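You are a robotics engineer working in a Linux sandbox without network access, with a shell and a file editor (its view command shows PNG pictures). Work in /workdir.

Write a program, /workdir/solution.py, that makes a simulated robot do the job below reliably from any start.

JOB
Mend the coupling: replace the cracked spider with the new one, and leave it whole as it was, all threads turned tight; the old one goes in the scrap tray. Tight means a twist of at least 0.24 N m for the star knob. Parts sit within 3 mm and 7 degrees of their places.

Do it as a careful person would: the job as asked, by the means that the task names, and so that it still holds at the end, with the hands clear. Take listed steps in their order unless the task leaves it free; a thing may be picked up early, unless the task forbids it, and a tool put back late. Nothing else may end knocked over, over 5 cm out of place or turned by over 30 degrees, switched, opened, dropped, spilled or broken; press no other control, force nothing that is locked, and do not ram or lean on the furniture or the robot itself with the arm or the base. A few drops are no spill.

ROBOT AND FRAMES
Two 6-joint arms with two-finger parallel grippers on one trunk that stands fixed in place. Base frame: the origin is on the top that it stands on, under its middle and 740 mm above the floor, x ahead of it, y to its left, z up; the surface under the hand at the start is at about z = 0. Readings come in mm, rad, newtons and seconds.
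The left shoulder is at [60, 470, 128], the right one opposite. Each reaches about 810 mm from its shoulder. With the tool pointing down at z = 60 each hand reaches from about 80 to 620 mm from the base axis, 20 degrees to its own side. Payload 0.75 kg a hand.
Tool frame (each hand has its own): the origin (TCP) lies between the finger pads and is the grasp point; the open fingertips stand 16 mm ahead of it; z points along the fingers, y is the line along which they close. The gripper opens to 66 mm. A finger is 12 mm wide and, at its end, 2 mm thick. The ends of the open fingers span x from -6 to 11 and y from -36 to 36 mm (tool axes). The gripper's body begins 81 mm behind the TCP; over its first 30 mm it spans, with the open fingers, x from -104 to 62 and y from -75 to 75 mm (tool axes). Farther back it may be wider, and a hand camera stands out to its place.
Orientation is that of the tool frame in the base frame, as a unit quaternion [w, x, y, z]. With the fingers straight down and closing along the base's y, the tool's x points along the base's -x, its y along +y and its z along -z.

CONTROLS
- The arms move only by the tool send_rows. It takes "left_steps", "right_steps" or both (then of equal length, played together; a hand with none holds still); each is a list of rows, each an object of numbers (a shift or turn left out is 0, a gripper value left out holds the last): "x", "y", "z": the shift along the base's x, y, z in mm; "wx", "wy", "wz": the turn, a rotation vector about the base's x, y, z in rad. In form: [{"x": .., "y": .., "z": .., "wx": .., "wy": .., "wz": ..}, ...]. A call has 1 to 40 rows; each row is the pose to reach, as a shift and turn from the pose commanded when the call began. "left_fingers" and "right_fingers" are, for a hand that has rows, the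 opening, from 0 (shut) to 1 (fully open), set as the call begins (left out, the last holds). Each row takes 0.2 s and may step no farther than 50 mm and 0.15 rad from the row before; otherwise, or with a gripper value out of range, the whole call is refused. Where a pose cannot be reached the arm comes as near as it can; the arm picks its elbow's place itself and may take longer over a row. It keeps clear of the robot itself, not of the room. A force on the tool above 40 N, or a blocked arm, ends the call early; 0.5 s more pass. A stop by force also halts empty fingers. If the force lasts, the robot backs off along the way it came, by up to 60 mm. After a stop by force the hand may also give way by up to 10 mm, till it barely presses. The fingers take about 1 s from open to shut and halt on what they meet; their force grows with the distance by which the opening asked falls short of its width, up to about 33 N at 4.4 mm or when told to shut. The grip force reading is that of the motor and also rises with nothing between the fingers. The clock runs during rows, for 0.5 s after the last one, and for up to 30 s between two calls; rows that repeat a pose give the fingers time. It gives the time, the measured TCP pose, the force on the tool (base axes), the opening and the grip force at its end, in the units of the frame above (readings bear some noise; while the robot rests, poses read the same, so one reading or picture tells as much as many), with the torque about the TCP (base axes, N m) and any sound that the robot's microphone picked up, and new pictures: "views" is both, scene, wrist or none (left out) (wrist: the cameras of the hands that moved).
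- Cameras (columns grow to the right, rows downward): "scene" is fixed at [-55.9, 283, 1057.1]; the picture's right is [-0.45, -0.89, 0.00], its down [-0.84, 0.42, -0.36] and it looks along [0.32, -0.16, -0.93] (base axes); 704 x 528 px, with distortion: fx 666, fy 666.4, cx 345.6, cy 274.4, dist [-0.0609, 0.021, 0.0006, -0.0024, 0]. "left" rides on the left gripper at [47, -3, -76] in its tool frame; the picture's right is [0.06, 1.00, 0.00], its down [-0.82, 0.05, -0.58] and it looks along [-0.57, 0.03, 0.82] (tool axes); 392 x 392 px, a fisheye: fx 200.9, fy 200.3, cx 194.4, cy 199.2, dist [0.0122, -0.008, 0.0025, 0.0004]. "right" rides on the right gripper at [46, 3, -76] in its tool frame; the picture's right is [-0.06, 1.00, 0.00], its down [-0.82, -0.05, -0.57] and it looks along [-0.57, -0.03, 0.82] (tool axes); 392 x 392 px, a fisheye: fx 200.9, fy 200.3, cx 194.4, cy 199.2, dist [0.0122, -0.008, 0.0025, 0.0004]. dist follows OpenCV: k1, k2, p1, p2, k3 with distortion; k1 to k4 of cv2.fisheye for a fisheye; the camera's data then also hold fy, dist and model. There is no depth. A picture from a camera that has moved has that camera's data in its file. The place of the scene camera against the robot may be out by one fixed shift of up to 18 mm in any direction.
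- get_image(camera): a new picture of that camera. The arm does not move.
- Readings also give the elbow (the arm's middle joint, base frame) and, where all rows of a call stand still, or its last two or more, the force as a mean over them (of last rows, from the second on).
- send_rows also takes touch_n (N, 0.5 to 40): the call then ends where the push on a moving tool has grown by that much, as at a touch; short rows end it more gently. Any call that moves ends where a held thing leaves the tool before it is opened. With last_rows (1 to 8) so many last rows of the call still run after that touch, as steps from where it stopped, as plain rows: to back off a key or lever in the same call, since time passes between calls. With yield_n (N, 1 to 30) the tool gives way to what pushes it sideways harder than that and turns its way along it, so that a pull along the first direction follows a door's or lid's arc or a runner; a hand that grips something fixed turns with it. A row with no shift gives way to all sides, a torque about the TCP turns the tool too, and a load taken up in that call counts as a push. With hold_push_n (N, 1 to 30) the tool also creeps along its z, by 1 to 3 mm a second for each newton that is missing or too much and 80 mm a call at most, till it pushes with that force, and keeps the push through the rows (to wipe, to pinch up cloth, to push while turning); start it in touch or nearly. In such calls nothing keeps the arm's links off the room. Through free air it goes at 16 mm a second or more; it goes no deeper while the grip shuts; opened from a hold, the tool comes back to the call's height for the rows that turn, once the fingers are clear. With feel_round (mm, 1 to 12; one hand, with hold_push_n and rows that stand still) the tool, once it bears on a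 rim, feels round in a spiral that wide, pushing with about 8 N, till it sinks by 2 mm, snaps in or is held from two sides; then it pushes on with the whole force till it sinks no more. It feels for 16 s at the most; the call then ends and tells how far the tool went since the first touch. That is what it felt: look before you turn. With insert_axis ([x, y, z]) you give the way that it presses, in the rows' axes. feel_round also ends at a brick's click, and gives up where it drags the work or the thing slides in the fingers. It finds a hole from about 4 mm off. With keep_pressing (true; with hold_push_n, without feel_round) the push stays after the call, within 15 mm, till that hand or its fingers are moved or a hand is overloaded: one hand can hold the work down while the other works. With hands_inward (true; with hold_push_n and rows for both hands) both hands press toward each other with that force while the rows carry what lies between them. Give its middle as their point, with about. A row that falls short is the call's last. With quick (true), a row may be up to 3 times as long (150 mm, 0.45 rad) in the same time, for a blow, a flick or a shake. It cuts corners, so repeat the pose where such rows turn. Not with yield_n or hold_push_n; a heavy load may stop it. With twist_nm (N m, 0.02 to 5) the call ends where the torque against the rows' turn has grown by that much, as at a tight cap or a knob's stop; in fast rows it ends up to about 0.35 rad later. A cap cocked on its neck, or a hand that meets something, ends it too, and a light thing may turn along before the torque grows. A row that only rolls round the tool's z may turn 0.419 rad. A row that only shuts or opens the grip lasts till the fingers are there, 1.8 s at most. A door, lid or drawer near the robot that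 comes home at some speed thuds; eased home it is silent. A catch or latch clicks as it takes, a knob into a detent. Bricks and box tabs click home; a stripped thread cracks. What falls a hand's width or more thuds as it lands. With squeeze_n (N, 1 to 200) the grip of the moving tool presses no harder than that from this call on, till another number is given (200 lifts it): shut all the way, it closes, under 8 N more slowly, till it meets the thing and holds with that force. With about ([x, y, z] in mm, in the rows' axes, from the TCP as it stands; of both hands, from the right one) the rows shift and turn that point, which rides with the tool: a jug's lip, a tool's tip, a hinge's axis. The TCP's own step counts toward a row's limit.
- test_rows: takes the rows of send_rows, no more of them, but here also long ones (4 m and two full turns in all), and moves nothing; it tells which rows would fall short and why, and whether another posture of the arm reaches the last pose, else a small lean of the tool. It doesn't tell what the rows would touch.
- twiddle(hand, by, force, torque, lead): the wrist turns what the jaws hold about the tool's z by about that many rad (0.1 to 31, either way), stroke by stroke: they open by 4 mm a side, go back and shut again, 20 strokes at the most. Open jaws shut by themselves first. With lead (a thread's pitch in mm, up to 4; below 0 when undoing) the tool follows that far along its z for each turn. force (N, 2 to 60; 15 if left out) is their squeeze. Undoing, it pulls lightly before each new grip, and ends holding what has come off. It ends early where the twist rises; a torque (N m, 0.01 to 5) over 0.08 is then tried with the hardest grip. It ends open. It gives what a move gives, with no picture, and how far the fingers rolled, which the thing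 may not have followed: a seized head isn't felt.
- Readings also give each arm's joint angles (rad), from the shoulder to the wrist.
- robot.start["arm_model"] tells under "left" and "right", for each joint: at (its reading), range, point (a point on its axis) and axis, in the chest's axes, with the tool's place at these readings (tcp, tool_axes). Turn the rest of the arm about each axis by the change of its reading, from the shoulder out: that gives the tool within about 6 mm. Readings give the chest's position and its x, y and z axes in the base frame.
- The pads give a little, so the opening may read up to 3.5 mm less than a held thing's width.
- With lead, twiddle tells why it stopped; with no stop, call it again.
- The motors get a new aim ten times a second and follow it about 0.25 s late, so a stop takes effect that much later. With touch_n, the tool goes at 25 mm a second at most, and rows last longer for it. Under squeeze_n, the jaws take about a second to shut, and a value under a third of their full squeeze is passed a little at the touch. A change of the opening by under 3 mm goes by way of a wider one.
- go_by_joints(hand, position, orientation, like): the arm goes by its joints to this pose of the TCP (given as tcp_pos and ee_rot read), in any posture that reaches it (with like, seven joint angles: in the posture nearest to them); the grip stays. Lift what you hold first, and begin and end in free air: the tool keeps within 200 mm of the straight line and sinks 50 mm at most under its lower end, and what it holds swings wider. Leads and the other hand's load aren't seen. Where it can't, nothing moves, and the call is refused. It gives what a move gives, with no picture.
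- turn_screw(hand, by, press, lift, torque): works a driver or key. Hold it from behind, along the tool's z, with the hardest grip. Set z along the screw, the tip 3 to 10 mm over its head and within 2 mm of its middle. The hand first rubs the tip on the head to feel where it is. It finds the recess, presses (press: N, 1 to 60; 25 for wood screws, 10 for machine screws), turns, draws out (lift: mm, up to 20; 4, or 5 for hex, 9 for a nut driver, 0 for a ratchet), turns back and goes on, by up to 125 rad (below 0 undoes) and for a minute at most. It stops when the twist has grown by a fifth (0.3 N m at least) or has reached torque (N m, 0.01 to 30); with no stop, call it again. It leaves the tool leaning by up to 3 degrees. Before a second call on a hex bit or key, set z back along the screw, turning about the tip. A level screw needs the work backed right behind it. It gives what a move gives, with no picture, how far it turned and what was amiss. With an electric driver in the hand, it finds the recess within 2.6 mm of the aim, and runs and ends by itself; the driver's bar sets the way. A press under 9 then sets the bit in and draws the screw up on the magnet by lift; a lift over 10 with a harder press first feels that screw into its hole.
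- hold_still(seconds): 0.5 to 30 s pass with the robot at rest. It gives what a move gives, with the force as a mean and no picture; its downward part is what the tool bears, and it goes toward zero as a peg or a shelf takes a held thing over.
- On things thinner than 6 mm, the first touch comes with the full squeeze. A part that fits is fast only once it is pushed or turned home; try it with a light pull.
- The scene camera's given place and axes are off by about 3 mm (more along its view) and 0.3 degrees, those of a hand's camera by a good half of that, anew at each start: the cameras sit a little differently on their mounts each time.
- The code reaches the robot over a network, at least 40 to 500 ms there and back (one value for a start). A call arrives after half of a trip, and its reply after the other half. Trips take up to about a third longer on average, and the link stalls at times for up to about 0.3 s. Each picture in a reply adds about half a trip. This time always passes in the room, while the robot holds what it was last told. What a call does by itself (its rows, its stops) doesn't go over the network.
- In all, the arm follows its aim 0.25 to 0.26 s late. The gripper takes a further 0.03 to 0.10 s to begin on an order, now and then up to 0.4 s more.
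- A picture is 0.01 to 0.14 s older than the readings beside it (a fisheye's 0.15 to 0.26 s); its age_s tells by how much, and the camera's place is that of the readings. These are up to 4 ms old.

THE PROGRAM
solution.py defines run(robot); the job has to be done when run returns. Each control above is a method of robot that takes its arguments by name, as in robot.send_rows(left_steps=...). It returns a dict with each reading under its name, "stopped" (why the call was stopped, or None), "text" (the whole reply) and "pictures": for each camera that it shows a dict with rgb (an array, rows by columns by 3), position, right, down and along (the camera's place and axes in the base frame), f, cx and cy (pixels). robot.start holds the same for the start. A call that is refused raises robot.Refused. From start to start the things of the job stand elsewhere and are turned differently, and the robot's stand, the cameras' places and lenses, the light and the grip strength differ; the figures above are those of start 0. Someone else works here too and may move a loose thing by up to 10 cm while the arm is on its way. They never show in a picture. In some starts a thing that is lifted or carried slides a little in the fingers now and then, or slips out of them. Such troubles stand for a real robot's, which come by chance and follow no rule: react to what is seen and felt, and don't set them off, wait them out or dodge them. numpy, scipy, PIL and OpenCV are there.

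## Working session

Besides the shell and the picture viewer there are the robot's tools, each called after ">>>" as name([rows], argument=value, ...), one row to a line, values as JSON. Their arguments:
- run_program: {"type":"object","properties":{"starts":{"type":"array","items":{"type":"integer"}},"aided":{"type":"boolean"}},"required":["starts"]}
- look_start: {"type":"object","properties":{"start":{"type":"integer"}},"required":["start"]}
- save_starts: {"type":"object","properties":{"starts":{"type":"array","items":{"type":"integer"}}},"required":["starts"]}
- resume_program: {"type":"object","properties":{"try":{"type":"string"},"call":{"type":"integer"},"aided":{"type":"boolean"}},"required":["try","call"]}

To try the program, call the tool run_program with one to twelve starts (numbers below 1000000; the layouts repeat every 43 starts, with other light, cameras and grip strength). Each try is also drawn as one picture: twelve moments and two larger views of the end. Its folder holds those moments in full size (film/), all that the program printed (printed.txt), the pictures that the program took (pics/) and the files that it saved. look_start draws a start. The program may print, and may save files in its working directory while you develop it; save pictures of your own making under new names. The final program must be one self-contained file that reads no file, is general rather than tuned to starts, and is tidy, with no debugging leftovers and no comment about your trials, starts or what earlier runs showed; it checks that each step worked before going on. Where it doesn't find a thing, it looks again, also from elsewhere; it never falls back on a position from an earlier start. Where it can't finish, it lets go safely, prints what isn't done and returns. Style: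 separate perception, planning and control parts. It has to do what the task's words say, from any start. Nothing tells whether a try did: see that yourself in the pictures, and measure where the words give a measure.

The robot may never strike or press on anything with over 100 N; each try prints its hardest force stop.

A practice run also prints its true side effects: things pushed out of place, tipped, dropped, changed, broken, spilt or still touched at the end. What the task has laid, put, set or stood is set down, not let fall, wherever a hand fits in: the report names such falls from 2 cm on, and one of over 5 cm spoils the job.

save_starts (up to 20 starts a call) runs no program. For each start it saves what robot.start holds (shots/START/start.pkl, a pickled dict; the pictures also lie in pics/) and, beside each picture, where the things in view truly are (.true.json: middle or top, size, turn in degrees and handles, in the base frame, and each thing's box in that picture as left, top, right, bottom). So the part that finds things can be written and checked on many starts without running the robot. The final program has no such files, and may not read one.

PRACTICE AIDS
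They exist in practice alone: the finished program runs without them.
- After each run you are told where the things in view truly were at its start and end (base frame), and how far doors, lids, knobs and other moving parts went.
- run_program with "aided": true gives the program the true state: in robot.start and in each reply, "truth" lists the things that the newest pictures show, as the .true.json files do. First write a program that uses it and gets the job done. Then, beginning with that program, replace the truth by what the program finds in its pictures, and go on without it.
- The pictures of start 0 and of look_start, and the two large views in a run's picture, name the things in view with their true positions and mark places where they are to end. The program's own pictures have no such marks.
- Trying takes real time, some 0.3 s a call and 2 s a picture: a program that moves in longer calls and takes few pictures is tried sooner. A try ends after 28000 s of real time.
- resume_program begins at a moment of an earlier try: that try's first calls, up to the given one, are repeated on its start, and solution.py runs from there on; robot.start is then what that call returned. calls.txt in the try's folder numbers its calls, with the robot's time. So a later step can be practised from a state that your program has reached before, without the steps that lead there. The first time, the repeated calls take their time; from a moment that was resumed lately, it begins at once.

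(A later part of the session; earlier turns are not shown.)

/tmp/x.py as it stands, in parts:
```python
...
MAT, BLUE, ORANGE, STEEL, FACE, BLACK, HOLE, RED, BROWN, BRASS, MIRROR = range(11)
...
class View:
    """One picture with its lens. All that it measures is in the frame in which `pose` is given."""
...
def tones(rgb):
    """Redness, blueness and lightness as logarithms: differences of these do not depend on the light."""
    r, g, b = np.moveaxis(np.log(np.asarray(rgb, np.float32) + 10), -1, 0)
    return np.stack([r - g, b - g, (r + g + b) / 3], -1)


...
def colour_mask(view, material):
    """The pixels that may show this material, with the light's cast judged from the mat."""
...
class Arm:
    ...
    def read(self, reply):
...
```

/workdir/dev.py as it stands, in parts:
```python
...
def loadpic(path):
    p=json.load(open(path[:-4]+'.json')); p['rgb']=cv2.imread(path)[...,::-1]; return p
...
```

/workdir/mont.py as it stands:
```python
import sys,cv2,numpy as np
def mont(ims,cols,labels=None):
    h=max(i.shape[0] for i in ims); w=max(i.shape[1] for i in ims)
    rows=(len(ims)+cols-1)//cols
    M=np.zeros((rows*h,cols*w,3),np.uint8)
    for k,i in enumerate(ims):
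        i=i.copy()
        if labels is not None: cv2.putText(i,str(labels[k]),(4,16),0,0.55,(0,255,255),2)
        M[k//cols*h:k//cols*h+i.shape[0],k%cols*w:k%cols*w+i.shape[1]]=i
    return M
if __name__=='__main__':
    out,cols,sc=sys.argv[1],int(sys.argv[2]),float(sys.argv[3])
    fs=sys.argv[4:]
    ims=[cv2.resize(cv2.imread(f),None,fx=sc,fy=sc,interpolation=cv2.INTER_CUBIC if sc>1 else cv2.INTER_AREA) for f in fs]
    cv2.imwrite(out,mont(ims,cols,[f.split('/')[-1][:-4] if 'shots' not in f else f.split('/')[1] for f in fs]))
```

```bash
cd /workdir && cat src/b_parts.py src/c_edges.py src/d_hand.py
```

```text
# ======================================================================================
# The parts. Each has its origin on its axis, at its foot; the fixture's x runs along the bridge.
# ======================================================================================

MAT, BLUE, ORANGE, STEEL, FACE, BLACK, HOLE, RED, BROWN, BRASS, MIRROR = range(11)
COLOURS = [(105, 128, 98), (85, 110, 140), (235, 140, 50), (150, 148, 140), (205, 203, 195), (50, 48, 48), (12, 11, 11),
           (215, 50, 45), (170, 120, 65), (130, 105, 35), (80, 92, 75)]


def star_outline(lobe_at=13.4, lobe_radius=4.65, core=13.9):
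    angles = np.arange(72) * 5 * DEG
    off = wrap(angles, 60 * DEG)
    chord = lobe_radius ** 2 - (lobe_at * np.sin(off)) ** 2
    radii = np.maximum(core, np.where(chord > 0, lobe_at * np.cos(off) + np.sqrt(np.abs(chord)), 0))
    return heading(angles).T * radii[:, None]


def spider_outline():
    leg = np.array([(10.2, -5.9), (11.5, -2.1), (27.5, -5.2), (28, 0), (27.5, 5.2), (11.5, 2.1)])
    return np.vstack([turned_2d(leg, (30 + 60 * k) * DEG) for k in range(6)])


def face(material, outline, z, holes=(), trust=1.0):
    return Prism(material, outline, z - 0.02, z + 0.02, holes, trust)


POST_X, STUD_TOP, PITCH = 75.0, 151.0, 1.25
POSTS = [np.array([x, 0.0]) for x in (-POST_X, POST_X)]
FIXTURE = ([Prism(BLUE, rounded_box(210.3, 119.6, 1.5, 2), 0.8, 7), Prism(BLUE, rounded_box(88, 74, 6), 7, 55, trust=0),
            Prism(STEEL, circle(25.8, count=36), 55, 75), Prism(STEEL, circle(25), 75, 89, trust=0)]
           + [Prism(FACE, circle(6.4, (x, y), 12), 7, 12.5) for x in (-90.8, 90.8) for y in (-45.4, 45.4)]
           + [solid for at in POSTS for solid in (
               Prism(STEEL, circle(9.1, at), 7, 124.9, trust=0), face(FACE, circle(9.1, at), 125),
               Prism(STEEL, circle(3.95, at, 16), 125, STUD_TOP - 0.1, trust=0.5),
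               face(FACE, circle(3.45, at, 16), STUD_TOP))])


@dataclass(eq=False)
class Kind:
    """A sort of loose part, as it rests on the mat, and how the hand holds it."""
    solids: list
    colour: int
    symmetry: float            # the least turn that leaves it the same
    seat_height: float = 0.0   # of its foot in the fixture
    entry: float = 0.0         # how far above its seat it first meets the fixture
    play: float = 0.0          # the turn that its seat leaves it
    thread: float = 0.0        # how far above its seat its thread takes
    grip_height: float = 0.0   # of the TCP over its foot
    grip_width: float = 0.0
    grip_yaws: np.ndarray = ()
    offsets: tuple = (0,)      # from its middle, along its length, at which it may be gripped
    rest: np.ndarray = field(default_factory=pose)   # its pose over the point of the mat under its middle

    @property
    def radius(self):
        return max(norm(solid.outline).max() for solid in self.solids)

    @property
    def depth(self):
        """The height of its first solid, which is the one that is gripped."""
        return apply(self.rest, self.solids[0].corners())[:, 2].max()

    @property
    def fallen(self):
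        return tilt_of(self.rest) > 0

    def tipped(self, tilt, solids, width, spin=(0, 0, 0), reach=10.0):
        """The same part, given a spin and then fallen over toward x.
        The fingers close along y, and `reach` past its middle."""
        T = pose(rotation=turn([0, tilt, 0]) @ turn(spin)) @ pose(-solids[0].centre)
        middle = -min(apply(T, solid.corners())[:, 2].min() for solid in solids)
        lying = {} if tilt > 179 * DEG else dict(symmetry=2 * np.pi, grip_yaws=np.array([0, np.pi]))
        return replace(self, solids=solids, rest=shifted(T, UP * middle),
                       grip_height=max(middle + 16 - reach, 18.5), grip_width=width, **lying)


def part_points(kind):
    """Points, in the part's frame, round the foot and the top of each of its solids."""
    return np.vstack([solid.contour(UP * z, 8.0)[0] for solid in kind.solids for z in (-1e4, 1e4)])


KNOB = Kind([Prism(BLACK, star_outline(), 9.1, 21), Prism(BLACK, circle(8.8), 0, 9.1),
             face(HOLE, circle(4.7, count=16), 21.05), face(HOLE, circle(4.7, count=16), -0.05)],
            BLACK, symmetry=60 * DEG, seat_height=137, entry=14, thread=7.5,
            grip_height=24, grip_width=30.7, grip_yaws=np.arange(6) * 60 * DEG)
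BRIDGE = Kind([Prism(ORANGE, rounded_box(186.1, 36.2, 18.09, 9), 0, 12,
                     holes=[circle(8.5)] + [circle(4.8, at, 16) for at in POSTS]),
               face(BRASS, circle(12.6), 12.05, [circle(8.5)], trust=0)],
              ORANGE, symmetry=180 * DEG, seat_height=125, entry=26, play=0.6 * DEG,
              grip_height=19, grip_width=35.5, grip_yaws=np.arange(2) * 180 * DEG, offsets=(0, -32, 32, -58, 58))
HUB = Kind([Prism(MIRROR, circle(26, count=36), 0, 32.6, trust=0), face(STEEL, circle(26, count=36), 32.75),
            Prism(STEEL, circle(26.02, count=36), 14, 16),
            Prism(STEEL, circle(8), 32.75, 72), face(STEEL, circle(6.7), 74)],
           STEEL, symmetry=120 * DEG, seat_height=77, entry=14, play=2 * DEG,
           grip_height=37, grip_width=50.9, grip_yaws=np.arange(12) * 30 * DEG)
OLD_SPIDER, NEW_SPIDER = (Kind([Prism(colour, spider_outline(), 1, 15)],
                               colour, symmetry=60 * DEG, seat_height=75, entry=14, play=2 * DEG,
                               grip_height=20, grip_width=54.5, grip_yaws=np.arange(6) * 60 * DEG)
                          for colour in (BROWN, RED))
TRAY_FLOOR = Prism(STEEL, rounded_box(124, 94, 7), 0, 4)
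TRAY = Kind([Prism(STEEL, rounded_box(130, 100, 10), 0, 30, [TRAY_FLOOR.outline]), TRAY_FLOOR],
            STEEL, symmetry=180 * DEG)

JAW_HALF_ANGLE = 20   # degrees; the hub's jaws are at 60, 180 and 300
HUB_SIDE = [Prism(STEEL, circle(26, count=36), 14, 32.75), Prism(STEEL, circle(7.3), 32.75, 74),
            Prism(STEEL, circle(25), 0, 14, trust=0)]

# The ways in which parts can lie on the mat, best first. The bridge's faces are alike, so it need only topple flat.
FALLEN = {KNOB: [KNOB.tipped(tilt * DEG, KNOB.solids, 35.0, UP * 30 * DEG) for tilt in (50, 90, 180)],
          HUB: [HUB.tipped(tilt * DEG, HUB_SIDE, HUB.grip_width) for tilt in (90, 114.5)],
          BRIDGE: [BRIDGE.tipped(0, BRIDGE.solids, 11.5, (63 * DEG, 0, 0))]}
# The ways in which they can lean on other things.
SLOPES = np.arange(0, 70, 10) * DEG
PROPPED = {HUB: [HUB, *(HUB.tipped(tilt * DEG, HUB_SIDE, HUB.grip_width) for tilt in range(15, 170, 15))],
           BRIDGE: [BRIDGE, *(BRIDGE.tipped(tilt, BRIDGE.solids, BRIDGE.grip_width) for tilt in SLOPES[1:]),
                    *(BRIDGE.tipped(tilt, BRIDGE.solids, 11.5, (90 * DEG, 0, 0), 3.0) for tilt in SLOPES)]}


# ======================================================================================
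# Perception, part 1: cameras, and fitting the outline of a model to a picture.
# ======================================================================================

class View:
    """One picture with its lens. All that it measures is in the frame in which `pose` is given."""

    def __init__(self, picture):
        self.rgb = np.asarray(picture["rgb"], np.float32)
        axes = np.c_[picture["right"], picture["down"], picture["along"]]
        self.pose = pose(picture["position"], Rotation.from_matrix(axes).as_matrix())
        self.focal = np.array([picture["f"], picture.get("fy", picture["f"])])
        self.middle = np.array([picture["cx"], picture["cy"]])
        self.fisheye = picture.get("model") == "fisheye"
        self.dist = np.array(picture.get("dist", np.zeros(5)), float)
        self.open = np.ones(self.rgb.shape[:2], bool)
        self.open[:3] = self.open[-3:] = self.open[:, :3] = self.open[:, -3:] = False
        if self.fisheye:
            rows, columns = np.indices(self.open.shape)
            self.open &= np.hypot(columns - self.middle[0], rows - self.middle[1]) < 1.03 * self.focal[0]

    @property
    def eye(self):
        return self.pose[:3, 3]

    def project(self, points):
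        p = apply(inverse(self.pose), np.atleast_2d(points))
        k = self.dist
        if self.fisheye:
            r = np.maximum(norm(p[:, :2]), 1e-9)
            a = np.minimum(np.arctan2(r, p[:, 2]), 1.5)
            xy = p[:, :2] * (a * np.polyval([k[3], k[2], k[1], k[0], 1], a * a) / r)[:, None]
        else:
            xy = np.clip(p[:, :2] / np.maximum(p[:, 2:], 1e-3), -2, 2)
            r2, (x, y) = (xy ** 2).sum(1), xy.T
            xy = xy * np.polyval([k[4], k[1], k[0], 1], r2)[:, None] + np.c_[
                2 * k[2] * x * y + k[3] * (r2 + 2 * x * x), k[2] * (r2 + 2 * y * y) + 2 * k[3] * x * y]
        return xy * self.focal + self.middle

    def rays(self, pixels):
        flat = ((np.atleast_2d(pixels) - self.middle) / self.focal).astype(float)
        if self.fisheye:
            r = np.maximum(norm(flat), 1e-9)
            a = np.minimum(r, 1.5)
            for _ in range(3):
                a = np.minimum(r / np.polyval([*self.dist[3::-1], 1], a * a), 1.5)
            d = np.c_[flat * (np.sin(a) / r)[:, None], np.cos(a)]
        else:
            straight = cv2.undistortPoints(flat[:, None], np.eye(3), self.dist)[:, 0] if len(flat) else flat
            d = unit(np.c_[straight, np.ones(len(flat))])
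        return d @ self.pose[:3, :3].T

    def picks(self, mask, pixels):
        column, row = np.clip(np.rint(pixels), 0, np.array(mask.shape[::-1]) - 1).astype(int).T
        return mask[row, column]

    def sees(self, pixels):
        return self.picks(self.open, pixels)

    def colours(self, pixels):
        grid = np.asarray(pixels, np.float32)
        flat = grid.reshape(-1, 2)
        padded = np.resize(flat, (-(-max(len(flat), 1) // 256) * 256, 2)).reshape(-1, 256, 2)
        found = cv2.remap(self.rgb, padded, None, cv2.INTER_LINEAR, borderMode=cv2.BORDER_REPLICATE)
        return found.reshape(-1, 3)[:len(flat)].reshape(grid.shape[:-1] + (3,))

    def hide(self, points, margin=2):
        """Take the convex hull of these points out of what the picture is trusted to show."""
        hull = cv2.convexHull(np.rint(self.project(points)).astype(np.int32))
        covered = cv2.fillConvexPoly(np.zeros(self.open.shape, np.uint8), hull, 1)
        self.open &= cv2.dilate(covered, np.ones((2 * margin + 1,) * 2, np.uint8)) == 0


def tones(rgb):
    """Redness, blueness and lightness as logarithms: differences of these do not depend on the light."""
    r, g, b = np.moveaxis(np.log(np.asarray(rgb, np.float32) + 10), -1, 0)
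    return np.stack([r - g, b - g, (r + g + b) / 3], -1)


@dataclass(eq=False)
class Body:
    solids: list
    pose: np.ndarray = field(default_factory=partial(np.eye, 4))

    def corners(self):
        return apply(self.pose, np.vstack([solid.corners() for solid in self.solids]))


def cast(eye, rays, bodies):
    """Distance to, and material of, the first body on each ray. Behind them all lies the mat."""
    distance, material = np.full(len(rays), np.inf), np.full(len(rays), MAT)
    for body in bodies:
        local_eye, local_rays = apply(inverse(body.pose), eye), rays @ body.pose[:3, :3]
        for solid in body.solids:
            t = solid.hit(local_eye, local_rays)
            material[t < distance] = solid.material
            distance = np.minimum(distance, t)
    return distance, material


@dataclass
class Outline:
    """The visible edges of a body: points and tangents in its frame, and the colour step across each."""
    points: np.ndarray
    tangents: np.ndarray
    steps: np.ndarray
    trust: np.ndarray

    def in_picture(self, view, body_pose):
        pixels = view.project(apply(body_pose, self.points))
        along = unit(view.project(apply(body_pose, self.points + 0.1 * self.tangents)) - pixels)
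        return pixels, along[:, ::-1] * [1, -1]


def outline_of(view, body, others=(), spacing=3.0):
    """Edges of the body that the view shows against another material, `spacing` pixels apart."""
    eye = apply(inverse(body.pose), view.eye)
    pieces = [solid.contour(eye, max(0.8, spacing * norm(solid.centre - eye) / view.focal[0])) for solid in body.solids]
    points, tangents = (np.vstack(column) for column in zip(*pieces))
    trust = np.concatenate([np.full(len(p), solid.trust) for solid, (p, _) in zip(body.solids, pieces)])
    pixels, across = Outline(points, tangents, None, None).in_picture(view, body.pose)
    keep = np.flatnonzero(view.sees(pixels + 2 * across) & view.sees(pixels - 2 * across) & (trust > 0))
    reach = apply(body.pose, points[keep]) - view.eye
    rays = np.vstack([unit(reach)] + [view.rays(pixels[keep] + k * across[keep]) for k in (-1.2, 1.2)])
    distance, material = (a.reshape(3, -1) for a in cast(view.eye, rays, [body, *others]))
    good = (distance[0] > norm(reach) - 1.0) & (material[1] != material[2])
    steps = TONES[material[2]] - TONES[material[1]]
    steps[:, 2] *= np.select([(material[1:] == m).any(0) for m in (BLACK, MIRROR, STEEL)], [0.9, 0.6, 0.08], 0.3)
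    keep = keep[good]
    return Outline(points[keep], tangents[keep], unit(steps[good]), trust[keep])


def find_edges(view, pixels, across, steps, reach):
    """Search across each model edge for its colour step. Returns the offsets in pixels and their weights."""
    offsets = np.arange(-reach - 2.5, reach + 2.6, 0.5)
    spots = pixels[:, None] + across[:, None] * offsets[:, None]
    beside = across[:, None, ::-1] * [0.8, -0.8]
    rgb = (view.colours(spots) + view.colours(spots + beside) + view.colours(spots - beside)) / 3
    level = (tones(rgb) * steps[:, None]).sum(-1)
    score = (level[:, 8:] + level[:, 6:-2] - level[:, 2:-6] - level[:, :-8]) / 2
    peak = (score[:, 1:-1] >= score[:, :-2]) & (score[:, 1:-1] > score[:, 2:])
    liking = np.where(peak, score[:, 1:-1], 0) * np.exp(-0.5 * (offsets[5:-5] / reach) ** 2)
    rows, best = np.arange(len(pixels)), liking.argmax(1)
    strength = np.where(liking[rows, best] > 0, score[rows, best + 1], 0)
    window = rgb[rows[:, None], best[:, None] + np.arange(11)]
    jump = window[:, 9] - window[:, 1]
    slope = np.maximum((np.diff(window, axis=1) * jump[:, None]).sum(-1), 0) ** 2 + 1e-9
    offset = offsets[5:-5][best] + slope @ (np.arange(10) - 4.5) / slope.sum(1) / 2
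    weight = np.clip((strength - 0.03) / 0.12, 0, 1) * view.sees(pixels + across * offset[:, None])
    return offset, weight


def best_shift(view, outline, body_pose, reach):
    """The shift of the whole outline in the picture, up to `reach` pixels, that meets most of its edges."""
    pixels, across = outline.in_picture(view, body_pose)
    grid = np.arange(-reach, reach + 0.1, 1.5)
    shifts = np.stack(np.meshgrid(grid, grid), -1).reshape(-1, 2)
    pick = slice(None, None, 1 + len(pixels) // 250)
    spots, step = pixels[pick, None] + shifts, 2.5 * across[pick, None]
    change = tones(view.colours(spots + step)) - tones(view.colours(spots - step))
    return shifts[np.clip((change * outline.steps[pick, None]).sum(-1), -0.05, 0.3).sum(0).argmax()]


@dataclass
class Fit:
    pose: np.ndarray
    count: int = 0
    support: float = 0.0
    information: np.ndarray = field(default_factory=lambda: np.zeros((6, 6)))

    @property
    def merit(self):
        """The edge points that were met, less a share of those that were missed."""
        return self.count * (1.7 - 0.7 / self.support) if self.count else -14.0


def pixel_jacobian(view, points, pivot):
    """How the points' pixels move with a shift, and a turn about the pivot, of their body: n x 2 x 6."""
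    base = view.project(points)
    by_shift = np.stack([(view.project(points + 0.01 * axis) - base) / 0.01 for axis in np.eye(3)], -1)
    return np.concatenate([by_shift, np.cross((points - pivot)[:, None], by_shift)], -1)


def edge_misses(view, outline, body_pose, pivot, reach, search):
    """How far the picture's edges lie from the outline's, the weight and trust of each,
    and how they change with a nudge of the body."""
    pixels, across = outline.in_picture(view, body_pose)
    if reach == 0:
        offset, weight = across @ best_shift(view, outline, body_pose, search), np.ones(len(pixels))
    else:
        offset, weight = find_edges(view, pixels, across, outline.steps, reach)
    J = pixel_jacobian(view, apply(body_pose, outline.points), pivot)
    return offset, weight, outline.trust, np.einsum("ni,nij->nj", across, J)


def fit_body(views, body, spread, others=(), reaches=(6, 4, 3, 2, 2), search=0, pivot=None):
    """Move the body onto the pictures' edges. `spread` (six sigmas or a covariance) says how far it may be
    nudged about the pivot, which is its own origin unless given."""
    prior = np.linalg.inv(np.diag(np.square(spread)) if np.ndim(spread) == 1 else spread)
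    start = anchor = pose(body.pose[:3, 3] if pivot is None else pivot)
    T, result = body.pose, Fit(body.pose)
    for stage, reach in enumerate(((0,) if search else ()) + tuple(reaches)):
        if stage < 2 or stage % 2 == 1:
            outlines = [(view, outline_of(view, Body(body.solids, T), others)) for view in views]
        misses = [edge_misses(view, outline, T, anchor[:3, 3], reach, search)
                  for view, outline in outlines if len(outline.points) >= 8]
        if not misses:
            return Fit(T)
        offset, weight, trust, J = (np.concatenate(column) for column in zip(*misses))
        step, pull = np.zeros(6), prior @ difference(anchor, start)
        for scale in np.geomspace(max(reach, 2) * 0.7, max(reach * 0.2, 0.5), 5) if reach else (50,):
            w = weight * trust / (1 + ((offset - J @ step) / scale) ** 2) ** 2
            w = w / max(0.8, scale) ** 2 if reach else w / len(w)
            information = (J.T * w) @ J
            step = np.linalg.solve(information + prior, (J.T * w) @ offset - pull)
        anchor = nudged(anchor, step)
        T = anchor @ inverse(start) @ body.pose
        met = (weight > 0.3) & (np.abs(offset - J @ step) < 1.0)
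        result = Fit(T, int(met.sum()), float(met.mean()), information)
    return result


TONES = tones(COLOURS)


# ======================================================================================
# Perception, part 2: the hand in its own camera's picture.
# ======================================================================================

# One finger in the tool frame, y counted from half the opening: two silhouette lines and two blocks that hold it.
FINGER_LINES = [np.array([(5.5, -0.1, 16.4), (-1.8, 0.05, 15.6)]),
                np.array([(-2.5, 0.2, 13.3), (-7.6, 1.7, -0.7), (-13.0, 3.1, -15.8), (-18.5, 4.7, -30.4)]),
                np.array([(8.9, 3.7, 12.7), (10.7, 6.9, 4.4), (12.8, 12.2, -6.9), (14.4, 16.2, -15.3)])]
FINGER_BLOCKS = [np.array([(7.3, 0, 16.3), (-2.4, 0, 16.3), (7.5, 2, 16), (18, 23, -31), (20, 4.5, -31),
                           (-18.5, 4.6, -30), (-28, 7, -52), (-28, 30, -52), (23, 29, -50)]),
                 np.array(list(itertools.product((-30, 0, 16, 30.5), (5, 15, 26), (-50, -60, -72))))]


def finger_points(points, sign, width):
    return (points + [0, width / 2, 0]) * [1, sign, 1]


def hide_hand(view, tool, width):
    for sign, block in itertools.product((-1, 1), FINGER_BLOCKS):
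        view.hide(apply(tool, finger_points(block, sign, width)))
    view.open[int(view.middle[1] + 0.7 * view.focal[1]):] = False


def finger_edges(view, sign, width):
    """Points along one finger's silhouette, their pixels, and the direction into the finger at each."""
    points, tangents, inward = [], [], []
    for corners, side in zip(FINGER_LINES, (1, 1, -1)):
        corners = finger_points(corners, sign, width)
        runs = np.diff(corners, axis=0)
        points.append((corners[:-1, None] + runs[:, None] * np.linspace(0.06, 0.94, 8)[:, None]).reshape(-1, 3))
        tangents.append(np.repeat(unit(runs), 8, 0))
        inward += [side * sign] * 8 * len(runs)
    pixels, across = Outline(np.vstack(points), np.vstack(tangents), None, None).in_picture(view, np.eye(4))
    return np.vstack(points), pixels, across * np.array(inward)[:, None]


def true_mount(shots, mount):
    """The camera's pose in the tool frame, corrected by pictures (view, opening) of the fingers against the mat."""
    into_finger = unit(np.array([0.6, 0.8, -0.3]))

    def measure(shift):
        for (view, width), sign in itertools.product(shots, (-1, 1)):
            view.pose = shifted(mount, shift)
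            points, pixels, across = finger_edges(view, sign, width)
            by_shift = pixel_jacobian(view, points, np.zeros(3))[..., :3]
            yield view, pixels, across, -np.einsum("ni,nij->nj", across, by_shift)

    shifts = np.array(list(itertools.product(*(np.arange(-5, 5.1, step) for step in (0.5, 0.5, 2.5)))))
    score, offsets = -0.01 * norm(shifts) ** 2, np.arange(-25, 25.1, 0.5)
    for view, pixels, across, J in measure(np.zeros(3)):
        level = tones(view.colours(pixels[:, None] + across[:, None] * offsets[:, None])) @ into_finger
        change = np.clip(np.roll(level, -3, 1) - np.roll(level, 3, 1), -0.1, 0.25)
        score += np.take_along_axis(change, np.clip(np.rint(2 * J @ shifts.T).astype(int) + 50, 4, 96), 1).sum(0)
    shift = shifts[score.argmax()]
    for _ in range(3):
        found = [(J, *find_edges(view, pixels, across, np.tile(into_finger, (len(J), 1)), 2))
                 for view, pixels, across, J in measure(shift)]
        J, offset, weight = (np.concatenate(column) for column in zip(*found))
        weight = weight / (1 + offset ** 2) ** 2
        shift = shift + np.linalg.solve((J.T * weight) @ J + 0.3 * np.eye(3), (J.T * weight) @ offset - 0.3 * shift)
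    return shifted(mount, shift)
```

```bash
cd /workdir && cat src/f_bench.py; grep -n "class View" -A70 src/a_geometry.py
```

```text
# ======================================================================================
# Perception, part 4: what is known of the bench, and where the hands truly are.
# ======================================================================================

SEATED, LOOSE, HELD, LOST = "seated", "loose", "held", "lost"
LEVEL, CEILING = 10.0, 300.0


class Part(Body):
    def __init__(self, name, kind, at=(0, 0)):
        super().__init__(kind.solids)
        self.name, self.kind, self.at, self.state = name, kind, at, LOST
        self.standing, self.kinds, self.reached_at = kind, [kind, *FALLEN.get(kind, ())], []

    @property
    def position(self):
        return self.pose[:3, 3]

    @property
    def middle(self):
        return apply(self.pose, self.solids[0].centre)

    def lay(self, kind, T):
        self.kind, self.solids, self.pose, self.state = kind, kind.solids, T, LOOSE

    def seen_at(self, T):
        """Take up a measured pose, as the one of its like turns that is nearest to the last."""
        extra = yaw_of(inverse(self.pose) @ T)
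        self.pose = T @ spun(wrap(extra, self.kind.symmetry) - extra)


class Calibration:
    """Learns, from sights of the fixture, how far one arm's tool truly is from where it is read."""

    SPREAD = np.r_[[1.3 * DEG] * 6, [0.5 * DEG] * 12, 6, 6, 2, 1, 1, 1]
    LOCAL = np.array([0.6, 0.6, 0.8, 0.12 * DEG, 0.12 * DEG, 0.12 * DEG])
    NOISE = np.array([0.1, 0.1, 0.2, 0.05 * DEG, 0.05 * DEG, 0.05 * DEG])
    NEAR = np.array([0.2, 0.25, 0.3, 0.3, 0.4, 0.7, 12.0])   # in each joint's angle, and in sights gone by

    def __init__(self, kinematics):
        self.kinematics, self.sights = kinematics, 0
        self.places, self.features = np.zeros((0, 7)), np.zeros((0, len(self.SPREAD)))
        self.errors, self.noises, self.gain = np.zeros(0), [], np.zeros((0, 0))

    def _features(self, joints):
        T, J = self.kinematics.forward(joints)
        shifts = np.vstack([np.c_[np.eye(3), T[:3, :3]], np.zeros((3, 6))])
        return np.c_[J, J * np.sin(joints), J * np.cos(joints), shifts] * self.SPREAD

    def _link(self, places, features):
        apart = (places[:, None] - self.places) / self.NEAR
        nearness = np.exp(-0.5 * np.sum(apart[..., :6] ** 2, -1) - np.abs(apart[..., 6]))
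        return features @ self.features.T + np.kron(nearness, np.diag(self.LOCAL ** 2))

    def add(self, joints, error, information):
        self.sights += 1
        noise = 4 * np.linalg.inv(information + np.diag(1 / np.square([30, 30, 30, 0.3, 0.3, 0.3])))
        self.noises = self.noises[-49:] + [noise + np.diag(self.NOISE ** 2)]
        self.places = np.vstack([self.places[-49:], np.r_[joints, self.sights]])
        self.features = np.vstack([self.features[-49 * 6:], self._features(joints)])
        self.errors = np.r_[self.errors[-49 * 6:], error]
        self.gain = np.linalg.inv(self._link(self.places, self.features) + linalg.block_diag(*self.noises))

    def predict(self, joints):
        """The tool's expected error, as a nudge, and the covariance of that."""
        features = self._features(joints)
        link = self._link(np.r_[joints, self.sights][None], features)
        weights = link @ self.gain
        return weights @ self.errors, features @ features.T + np.diag(self.LOCAL ** 2) - weights @ link.T

    def frame_effect(self, pivot):
        """What the errors gain where the fixture is thought to be shifted along x or y, or turned about the pivot."""
        tools = [self.kinematics.forward(place[:6])[0][:3, 3] for place in self.places]
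        effects = [np.c_[np.eye(6)[:, :2], np.r_[np.cross(UP, tool - pivot), UP]] for tool in tools]
        return np.vstack([np.zeros((0, 3)), *effects])


def best_frame(fixture_pose, calibrations):
    """The fixture's pose that leaves the arms the likeliest errors. The calibrations are changed to suit."""
    effects = [calibration.frame_effect(fixture_pose[:3, 3]) for calibration in calibrations]
    information = np.diag([1e-3, 1e-3, 100]) + sum(H.T @ own.gain @ H for H, own in zip(effects, calibrations))
    pull = sum(H.T @ own.gain @ own.errors for H, own in zip(effects, calibrations))
    x, y, yaw = change = -np.linalg.solve(information, pull)
    for H, own in zip(effects, calibrations):
        own.errors = own.errors + H @ change
    return nudged(fixture_pose, np.array([x, y, 0, 0, 0, yaw]))


class Ground:
    """For each cell of the bench, a height above which pictures have shown it to be empty."""

    def __init__(self):
        self.grid = bench_grid(CELL)
        self.height = np.full(self.grid.shape[:2], CEILING)
        self.plain = np.zeros(self.height.shape, bool)   # where nothing stood but the things of the job

    def carve(self, view):
        mat = cv2.erode(colour_mask(view, MAT).astype(np.uint8), np.ones((3, 3), np.uint8)).astype(bool) & view.open
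        for z in (0.0, 20.0, 40.0, 70.0, 110.0, 160.0):
            cells = np.nonzero(self.height > z)
            points = np.c_[self.grid[cells], np.full(len(cells[0]), z)]
            empty = view.picks(mat, view.project(points)) & (unit(points - view.eye)[:, 2] < -0.45)
            self.height[cells] = np.where(empty, z, self.height[cells])
        self.plain |= self.height == 0

    def shrouded(self, eye, rays):
        """Whether each ray passes where something may stand that does not belong to the job."""
        levels = np.arange(0, 160, 10.0)
        cells = cell_of(eye + rays[:, None] * ((levels - eye[2]) / np.minimum(rays[:, 2:], -0.05))[..., None])
        return (~self.plain[cells] & (self.height[cells] > levels)).any(-1)

    def block(self, points, height=50.0):
        for point in points:
            near = norm(self.grid - point[:2]) < 15
            self.height[near] = np.maximum(self.height[near], height)


def assembly(parts):
    """The solids of the fixture with these parts in their seats."""
    return FIXTURE + [solid.moved(upright([*part.at, part.kind.seat_height]))
                      for part in parts for solid in part.standing.solids]


def sight_fixture(views, solids):
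    """The pose of the whole coupling, made of these solids, from all the views that show its bridge, or None."""
    found = []
    for view in views:
        for _, place in likely_places(view, BRIDGE, BRIDGE.seat_height, count=2):
            fit = fit_body([view], Body(solids, levelled(place, 0)), [25, 25, 12, 0.04, 0.04, 0.15],
                           reaches=(10, 8, 6, 4, 3, 2, 2), search=12)
            TRACE('fixture', fit.count, fit.support, fit.pose[:3, 3], yaw_of(fit.pose) / DEG)
            if fit.count > 100 and fit.support > 0.5:
                found.append(fit.pose)
    if not found:
        return None
    yaw = np.angle(sum(np.exp(2j * yaw_of(T)) for T in found)) / 2
    return upright([*np.median([T[:2, 3] for T in found], 0), 0], yaw % np.pi - np.pi)


class Bench:
    """The fixture, the parts and the free ground. The fixture's pose, once sighted, defines the frame."""

    def __init__(self):
        self.fixture, self.ground = Body(FIXTURE), Ground()
        self.knobs = [Part(f"{side} star knob", KNOB, at) for side, at in zip(("left", "right"), POSTS)]
        self.bridge, self.hub = Part("bridge", BRIDGE), Part("upper hub", HUB)
        self.old_spider, self.new_spider = Part("cracked spider", OLD_SPIDER), Part("new spider", NEW_SPIDER)
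        self.tray = Part("scrap tray", TRAY)
        self.parts = [*self.knobs, self.bridge, self.hub, self.old_spider, self.new_spider, self.tray]
        self.landmarks = [self.bridge, self.hub, *self.knobs]   # seated parts that are sighted along with the fixture

    def set_frame(self, fixture_pose):
        self.fixture.pose = fixture_pose
        for part in (*self.knobs, self.bridge, self.hub, self.old_spider):
            part.pose, part.state = self.seat(part), SEATED

    def seat(self, part):
        return self.fixture.pose @ pose([*part.at, part.kind.seat_height])

    def bodies(self, but=()):
        known = [self.fixture] + [part for part in self.parts if part.state != LOST]
        return [body for body in known if body not in but]

    def neighbours(self, part, places, gap):
        """The loose parts yet to be fitted that are within `gap` of the part at one of these places, nearest first."""
        things = [thing for thing in self.parts
                  if thing.state == LOOSE and thing not in (part, self.old_spider, self.tray)]
        outlines = [apply(thing.pose, part_points(thing.kind))[:, :2] for thing in things]
        gaps = [norm(np.array(places)[:, None, :2] - outline).min() - part.kind.radius for outline in outlines]
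        return [things[k] for k in np.argsort(gaps) if gaps[k] < gap]

    def register(self, view, pivot, covariance):
        """Fit the fixture in a view whose pose is uncertain. Returns the move that puts the view right, and
        the fit, or None where too little of the fixture shows."""
        solids, others = assembly(self.landmarks), self.bodies([self.fixture, *self.landmarks])
        unsure = np.sqrt(np.trace(covariance[:3, :3]) + 200 ** 2 * np.trace(covariance[3:, 3:]))
        reaches, search = ((8, 6, 4, 3, 2, 2), min(3 * unsure, 24)) if unsure > 3.5 else ((4, 3, 2, 2), 0)
        fit = fit_body([view], Body(solids, self.fixture.pose), 4 * covariance, others, reaches, search, pivot)
        TRACE('register', fit.count, fit.support, unsure, difference(self.fixture.pose @ inverse(fit.pose) @ pose(pivot), pose(pivot)) / [1, 1, 1, DEG, DEG, DEG])
        if fit.count < 60 or fit.support < 0.45:
            return None
        return self.fixture.pose @ inverse(fit.pose), fit

    def match(self, view, part, guess, spread, search=0, support=0.5):
        if part.kind is HUB:   # it looks the same however it is turned
            guess, spread = guess @ spun(yaw_of(part.pose) - yaw_of(guess)), [*spread[:5], 1e-4]
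        reaches = (6, 4, 3, 2, 2) if search else (4, 3, 2, 2)
        fit = fit_body([view], Body(part.solids, guess), spread, self.bodies([part]), reaches, search)
        TRACE('match', part.name, fit.count, fit.support, fit.pose[:3, 3], yaw_of(fit.pose) / DEG, tilt_of(fit.pose) / DEG)
        return fit if fit.count >= 20 and fit.support >= support else None

    def candidates(self, view, part):
        """Fits of a loose part, each with its merit, wherever the view shows its colour and shape."""
        taken = [other for other in self.parts
                 if other is not part and other.state in (SEATED, LOOSE) and other.kind is part.kind]
        for score, place in likely_places(view, part.kind):
            if score > 0.45 and all(norm(place[:2, 3] - other.position[:2]) > 25 for other in taken):
                fit = self.match(view, part, place, [8, 8, 3, DEG, DEG, 15 * DEG], search=6)
                if fit:
                    yield score * fit.support * fit.count ** 0.3, fit

    def track(self, view, part):
        """Measure a part near where it was last seen or, if it is loose and fits poorly there, anywhere in the view.
        Returns the fit, or None."""
        support = 0.27 if part.kind.fallen else 0.38
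        fit = self.match(view, part, part.pose, [6, 6, 2, DEG, DEG, 10 * DEG], search=8, support=support)
        if part.state == LOOSE and not part.kind.fallen and (fit is None or fit.support < 0.72):
            better = [(merit, rival) for merit, rival in self.candidates(view, part)
                      if fit is None or rival.support > fit.support + 0.1 and rival.count > fit.count]
            fit = max(better, key=itemgetter(0), default=(0, fit))[1]
        if fit:
            part.seen_at(fit.pose)
        return fit

    def measure_grip(self, view, part, tool, grip, fresh):
        """A held part's pose in the tool frame: as it was, unless the view shows that it has slid or swung."""
        axes = linalg.block_diag(tool[:3, :3], tool[:3, :3])

        def fitted(spread, swing=(0, 0, 0), **options):
            body = Body(part.solids, tool @ pose(rotation=turn(swing)) @ grip)
            covariance = axes @ np.diag(np.square(spread)) @ axes.T
            return fit_body([view], body, covariance, self.bodies([part]), pivot=tool[:3, 3], **options)

        fit = fitted([0.15, 0.15, 0.15, 0.004, 0.004, 0.004], reaches=(3, 2, 2))
        slid = fitted([2.0, 0.4, 2.5, 0.01 if fresh else 0.004, 0.006, 0.03], search=9)
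        swung = partial(fitted, [2.5, 0.4, 2.5, 0.02, 0.08, 0.03], search=9)
        for rival, lead in ((slid, 1.0 if fresh else 1.15), (swung(), 1.35)):
            fit = rival if rival.count > lead * fit.count else fit
        if fit.support < 0.4:
            rivals = [swung((0, *swing)) for swing in itertools.product((-0.25, 0, 0.25), (-0.15, 0, 0.15))]
            fit = max([fit, *(rival for rival in rivals if rival.support > 0.55)], key=attrgetter("count"))
        part.pose = fit.pose
        TRACE('grip', part.name, 0, fit.count, fit.support, (inverse(tool) @ fit.pose)[:3, 3], (inverse(tool) @ fit.pose)[:2, 2] / DEG, tool_yaw(inverse(fit.pose) @ tool) / DEG)
        return inverse(tool) @ fit.pose

    def search(self, views, part):
        """Look for a part that stands anywhere on the bench."""
        found = [candidate for view in views for candidate in self.candidates(view, part)]
        if found:
            part.lay(part.kind, max(found, key=itemgetter(0))[1].pose)
        return bool(found)

    def search_seat(self, view, part):
        """Look for a part in, or just over, its seat."""
        for rise in np.array([0, 0.5, 1]) * part.kind.entry:
            guess = shifted(self.seat(part), UP * rise)
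            fit = self.match(view, part, guess, [2, 2, 5, 0.1, 0.1, 0.2], search=6, support=0.6)
            if fit:
                part.pose, part.state = fit.pose, SEATED
                return True
        return False

    def shows(self, view, part):
        """Whether the view has the part's colour at the bits of it that nothing hides."""
        points = apply(part.pose, part_points(part.kind))
        pixels, reach = view.project(points), points - view.eye
        bare = view.sees(pixels) & (cast(view.eye, unit(reach), self.bodies())[0] > norm(reach) - 1)
        to_colour = ndimage.distance_transform_edt(~colour_mask(view, part.kind.colour))
        TRACE('shows', part.name, bare.sum(), np.sum(view.picks(to_colour, pixels[bare]) < 2.5))
        return np.sum(view.picks(to_colour, pixels[bare]) < 2.5) >= 0.25 * bare.sum()

    def without_known(self, view, but=(), lowest=0.0):
        """The view, less all the known solids that stand higher than `lowest`."""
        rest = copy.copy(view)
        rest.open = view.open.copy()
        for body in self.bodies(but):
            for solid in (solid for solid in body.solids if solid.z1 > lowest):
                rest.hide(apply(body.pose, solid.corners()))
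        return rest

    def blobs(self, view, part):
        """Places at which something of the part's colour and size seems to have come to lie, the likeliest first."""
        places = likely_places(self.without_known(view, [part], 8.0), part.standing, count=6)
        return [place for score, place in places if score > 0.4 and self.ground.plain[cell_of(place[:3, 3])]]

    def votes(self, views, part, points, slack):
        """For each point, the views that show the part's colour within `slack` of it, where the mat or the fixture's
        plate should show, less three times those that show another colour."""
        votes = np.zeros(len(points))
        for view in views:
            pixels, reach = view.project(points), points - view.eye
            distance, behind = cast(view.eye, unit(reach), self.bodies([part]))
            to_colour = ndimage.distance_transform_edt(~colour_mask(view, part.kind.colour))
            off = view.picks(to_colour, pixels) * norm(reach) / view.focal[0]
            telling = np.isin(behind, (MAT, BLUE)) & ~self.ground.shrouded(view.eye, unit(reach))
            votes += (view.sees(pixels) & (distance > norm(reach))) * np.where(off < slack, telling, -3)
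        return votes

    def lump(self, views, part, around):
        """The points of the largest piece of space near `around` in which two views or more show the part's colour."""
        if part.standing not in PROPPED:
            return np.zeros((0, 3))
        across = np.arange(-120, 121, 5.0)
        axes = around[0] + across, around[1] + across, np.arange(3, 170, 5.0)
        points = np.stack(np.meshgrid(*axes, indexing="ij"), -1)
        votes = self.votes(views, part, points.reshape(-1, 3), 1.5).reshape(points.shape[:3])
        labels = ndimage.label((votes > 1) & self.ground.plain[cell_of(points)])[0]
        sizes = np.bincount(labels[labels > 0], minlength=2)
        return points[(labels == sizes.argmax()) & (sizes.max() > 120)]

    def strays(self, views, part, last):
        """Where the part's middle may be: in blobs that a second view bears out, or in a lump near its last place."""
        middles = np.array([place[:3, 3] + part.standing.solids[0].centre
                            for view in views[-4:] for place in self.blobs(view, part)])
        found = list(middles[self.votes(views[-4:], part, middles, 7.0) > 1]) if len(middles) else []
        lump = self.lump(views, part, last) if 3 <= len(views) <= 5 else ()
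        return found + ([lump.mean(0)] if len(lump) else [])

    def fits_at_rest(self, views, part):
        """Fits of the part in each way in which it can lie on the mat, near the place where it is thought to be."""
        near = [[place[:3, 3] for place in self.blobs(view, part)
                 if norm(place[:2, 3] - part.middle[:2]) < 30 + part.kind.radius] for view in views]
        if not any(near):
            return
        at = np.median([places[0] for places in near if places], 0)
        step = (10 if part.standing is BRIDGE else 30) * DEG
        for kind in part.kinds:
            for yaw in yaw_of(part.pose) + np.arange(0, kind.symmetry - 0.01, step):
                body, spread = Body(kind.solids, upright(at, yaw) @ kind.rest), [9, 9, 3, DEG, DEG, 15 * DEG]
                yield kind, fit_body(views, body, spread, self.bodies([part]), search=12, pivot=at)

    def fits_propped(self, views, part):
        """Fits of the part, at any height and slant, from the poses that fill its lump best."""
        lump, starts = self.lump(views, part, part.middle), []
        if len(lump) == 0:
            return
        nearest, middle = spatial.cKDTree(lump), lump.mean(0)
        for kind in PROPPED[part.standing]:
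            centred = shifted(kind.rest, -apply(kind.rest, kind.solids[0].centre))
            poses = np.array([upright(middle, yaw) @ centred for yaw in np.arange(0, kind.symmetry - 0.01, 12 * DEG)])
            misses = nearest.query(spread_out(poses, part_points(kind)))[0]
            starts += [(miss, kind, T) for miss, T in zip(np.square(misses).mean(1), poses)]
        for _, kind, T in sorted(starts, key=itemgetter(0))[:24]:
            # The hub looks the same however it is turned about its axis.
            spread = [8 * DEG, 8 * DEG, 1e-4] if part.standing is HUB else [20 * DEG, 6 * DEG, 6 * DEG]
            covariance = linalg.block_diag(64 * np.eye(3), T[:3, :3] @ np.diag(np.square(spread)) @ T[:3, :3].T)
            body = Body(kind.solids, T)
            yield kind, fit_body(views, body, covariance, self.bodies([part]), (8, 6, 4, 3, 2, 2), 10, middle)

    def identify(self, views, part):
        """Tell how the part lies, from close views of its place. Returns whether they show it there."""
        def rated(fits, liking):
            """The best few, each fitted to one view at a time, since the views' poses differ a little."""
            for kind, fit in sorted(fits, key=lambda trial: -trial[1].merit)[:6]:
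                body, others = Body(kind.solids, fit.pose), self.bodies([part])
                singles = [fit_body([view], body, [2, 2, 1.5, DEG, DEG, DEG], others, (4, 3, 2, 2)) for view in views]
                if sum(single.count for single in singles) >= 45:
                    merit = sum(single.merit for single in singles) * liking * (0.9 if kind.fallen else 1)
                    yield merit, fit.pose, singles

        trials = [*rated(self.fits_at_rest(views, part), 1.0), *rated(self.fits_propped(views, part), 0.8)]
        merit, T, singles = max(trials, key=itemgetter(0), default=(0, None, None))
        TRACE('identify', part.name, len(views), round(merit), [f.count for f in singles or ()])
        if merit <= 0:
            return False
        kind = min([*part.kinds, *PROPPED.get(part.standing, ())],
                   key=lambda kind: tilt_of(T @ inverse(kind.rest)) - 10 * DEG * (kind in part.kinds))
        if kind is HUB:
            T = upright(T[:3, 3], jaws_turn(views, [single.pose[:3, 3] for single in singles]))
        part.lay(kind, T)
        TRACE('lies', part.name, part.middle, tilt_of(part.pose) / DEG, yaw_of(part.pose @ inverse(kind.rest)) / DEG, 'rest', tilt_of(kind.rest) / DEG)
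        return True

    def unexpected(self, view, kind, T):
        """Points under a part of this kind at the pose T where the view shows the edges of something on the mat."""
        under = self.ground.grid[ndimage.binary_dilation(shadow(Body(kind.solids, T).corners()), iterations=2)]
        points = np.c_[under, np.zeros(len(under))]
        light = tones(cv2.GaussianBlur(view.rgb, (0, 0), 1.0))[..., 2]
        edges = ndimage.maximum_filter(light, 7) - ndimage.minimum_filter(light, 7) > 0.2
        bare = ndimage.binary_erosion(self.without_known(view).open, iterations=4)
        odd = view.picks(bare & edges & ~colour_mask(view, MAT), view.project(points))
        return points[odd] if odd.sum() > 5 else points[:0]
```

```bash
cd /workdir && ls runs/030_start175/pics | sed -n '1,12p' && ls runs/030_start175/pics | grep png | tail -50 | tr '\n' ' '; cat > u12.py <<'E'
exec(open('dev.py').read())
def TRACE(*a): pass
import sys
d='runs/030_start175/pics/'
fs=[f for f in sorted(glob.glob(d+'*.png')) if 393<=int(os.path.basename(f)[:3])<=470][:6]
rows=[]
for f in fs:
    v=View(loadpic(f))
    red, blue, light = np.moveaxis(tones(cv2.GaussianBlur(v.rgb, (0, 0), 0.7)), -1, 0)
    g=v.open & (red + blue < -0.24) & (np.abs(red - blue) < 0.45) & (light > 3.3)
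    print(f,g.sum())
    ims=[v.rgb[...,::-1].astype(np.uint8)]+[np.repeat((colour_mask(v,m)*255).astype(np.uint8)[...,None],3,2) for m in (MAT,STEEL,ORANGE)]
    rows.append(np.vstack([cv2.resize(i,(260,260)) for i in ims]))
cv2.imwrite('/tmp/m175.png',np.hstack(rows))
E
python3 u12.py; grep -n "colour_mask\|View(" src/*.py
```

```text
000_left.json
000_left.png
000_right.json
000_right.png
000_scene.json
000_scene.png
006_left.json
006_left.png
008_left.json
008_left.png
011_left.json
011_left.png
403_right.png 405_right.png 407_right.png 409_right.png 411_right.png 413_right.png 416_right.png 418_right.png 420_right.png 422_right.png 424_right.png 426_right.png 429_right.png 431_right.png 433_right.png 435_right.png 437_right.png 439_right.png 442_right.png 444_scene.png 446_left.png 448_left.png 450_left.png 452_left.png 454_left.png 456_left.png 460_right.png 463_right.png 466_left.png 468_left.png 470_scene.png 472_right.png 475_right.png 477_right.png 480_left.png 483_right.png 487_left.png 489_left.png 491_left.png 494_right.png 497_left.png 501_right.png 503_scene.png 505_left.png 508_right.png 511_left.png 514_right.png 517_left.png 520_left.png 522_scene.png runs/030_start175/pics/393_right.png 0
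runs/030_start175/pics/396_right.png 0
runs/030_start175/pics/398_right.png 0
runs/030_start175/pics/400_right.png 0
runs/030_start175/pics/403_right.png 0
runs/030_start175/pics/405_right.png 0
src/e_find.py:31:def colour_mask(view, material):
src/e_find.py:65:    coloured = view.picks(colour_mask(view, kind.colour), pixels).reshape(seen.shape)
src/f_bench.py:100:        mat = cv2.erode(colour_mask(view, MAT).astype(np.uint8), np.ones((3, 3), np.uint8)).astype(bool) & view.open
src/f_bench.py:260:        to_colour = ndimage.distance_transform_edt(~colour_mask(view, part.kind.colour))
src/f_bench.py:285:            to_colour = ndimage.distance_transform_edt(~colour_mask(view, part.kind.colour))
src/f_bench.py:373:        odd = view.picks(bare & edges & ~colour_mask(view, MAT), view.project(points))
src/h_arm.py:44:        self.mount = self.stated_mount = inverse(self.reading) @ View(start["pictures"][side]).pose
src/h_arm.py:74:        self.reading = pose(self.reading[:3, 3], View(picture).pose[:3, :3] @ self.stated_mount[:3, :3].T)
src/i_job.py:20:    view = View(shot.picture)
src/i_job.py:49:        arm.mount = true_mount([(View(shot.picture), shot.width) for shot in shots], arm.stated_mount)
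src/i_job.py:87:        view = View(self.robot.get_image(camera="scene")["pictures"]["scene"])
```

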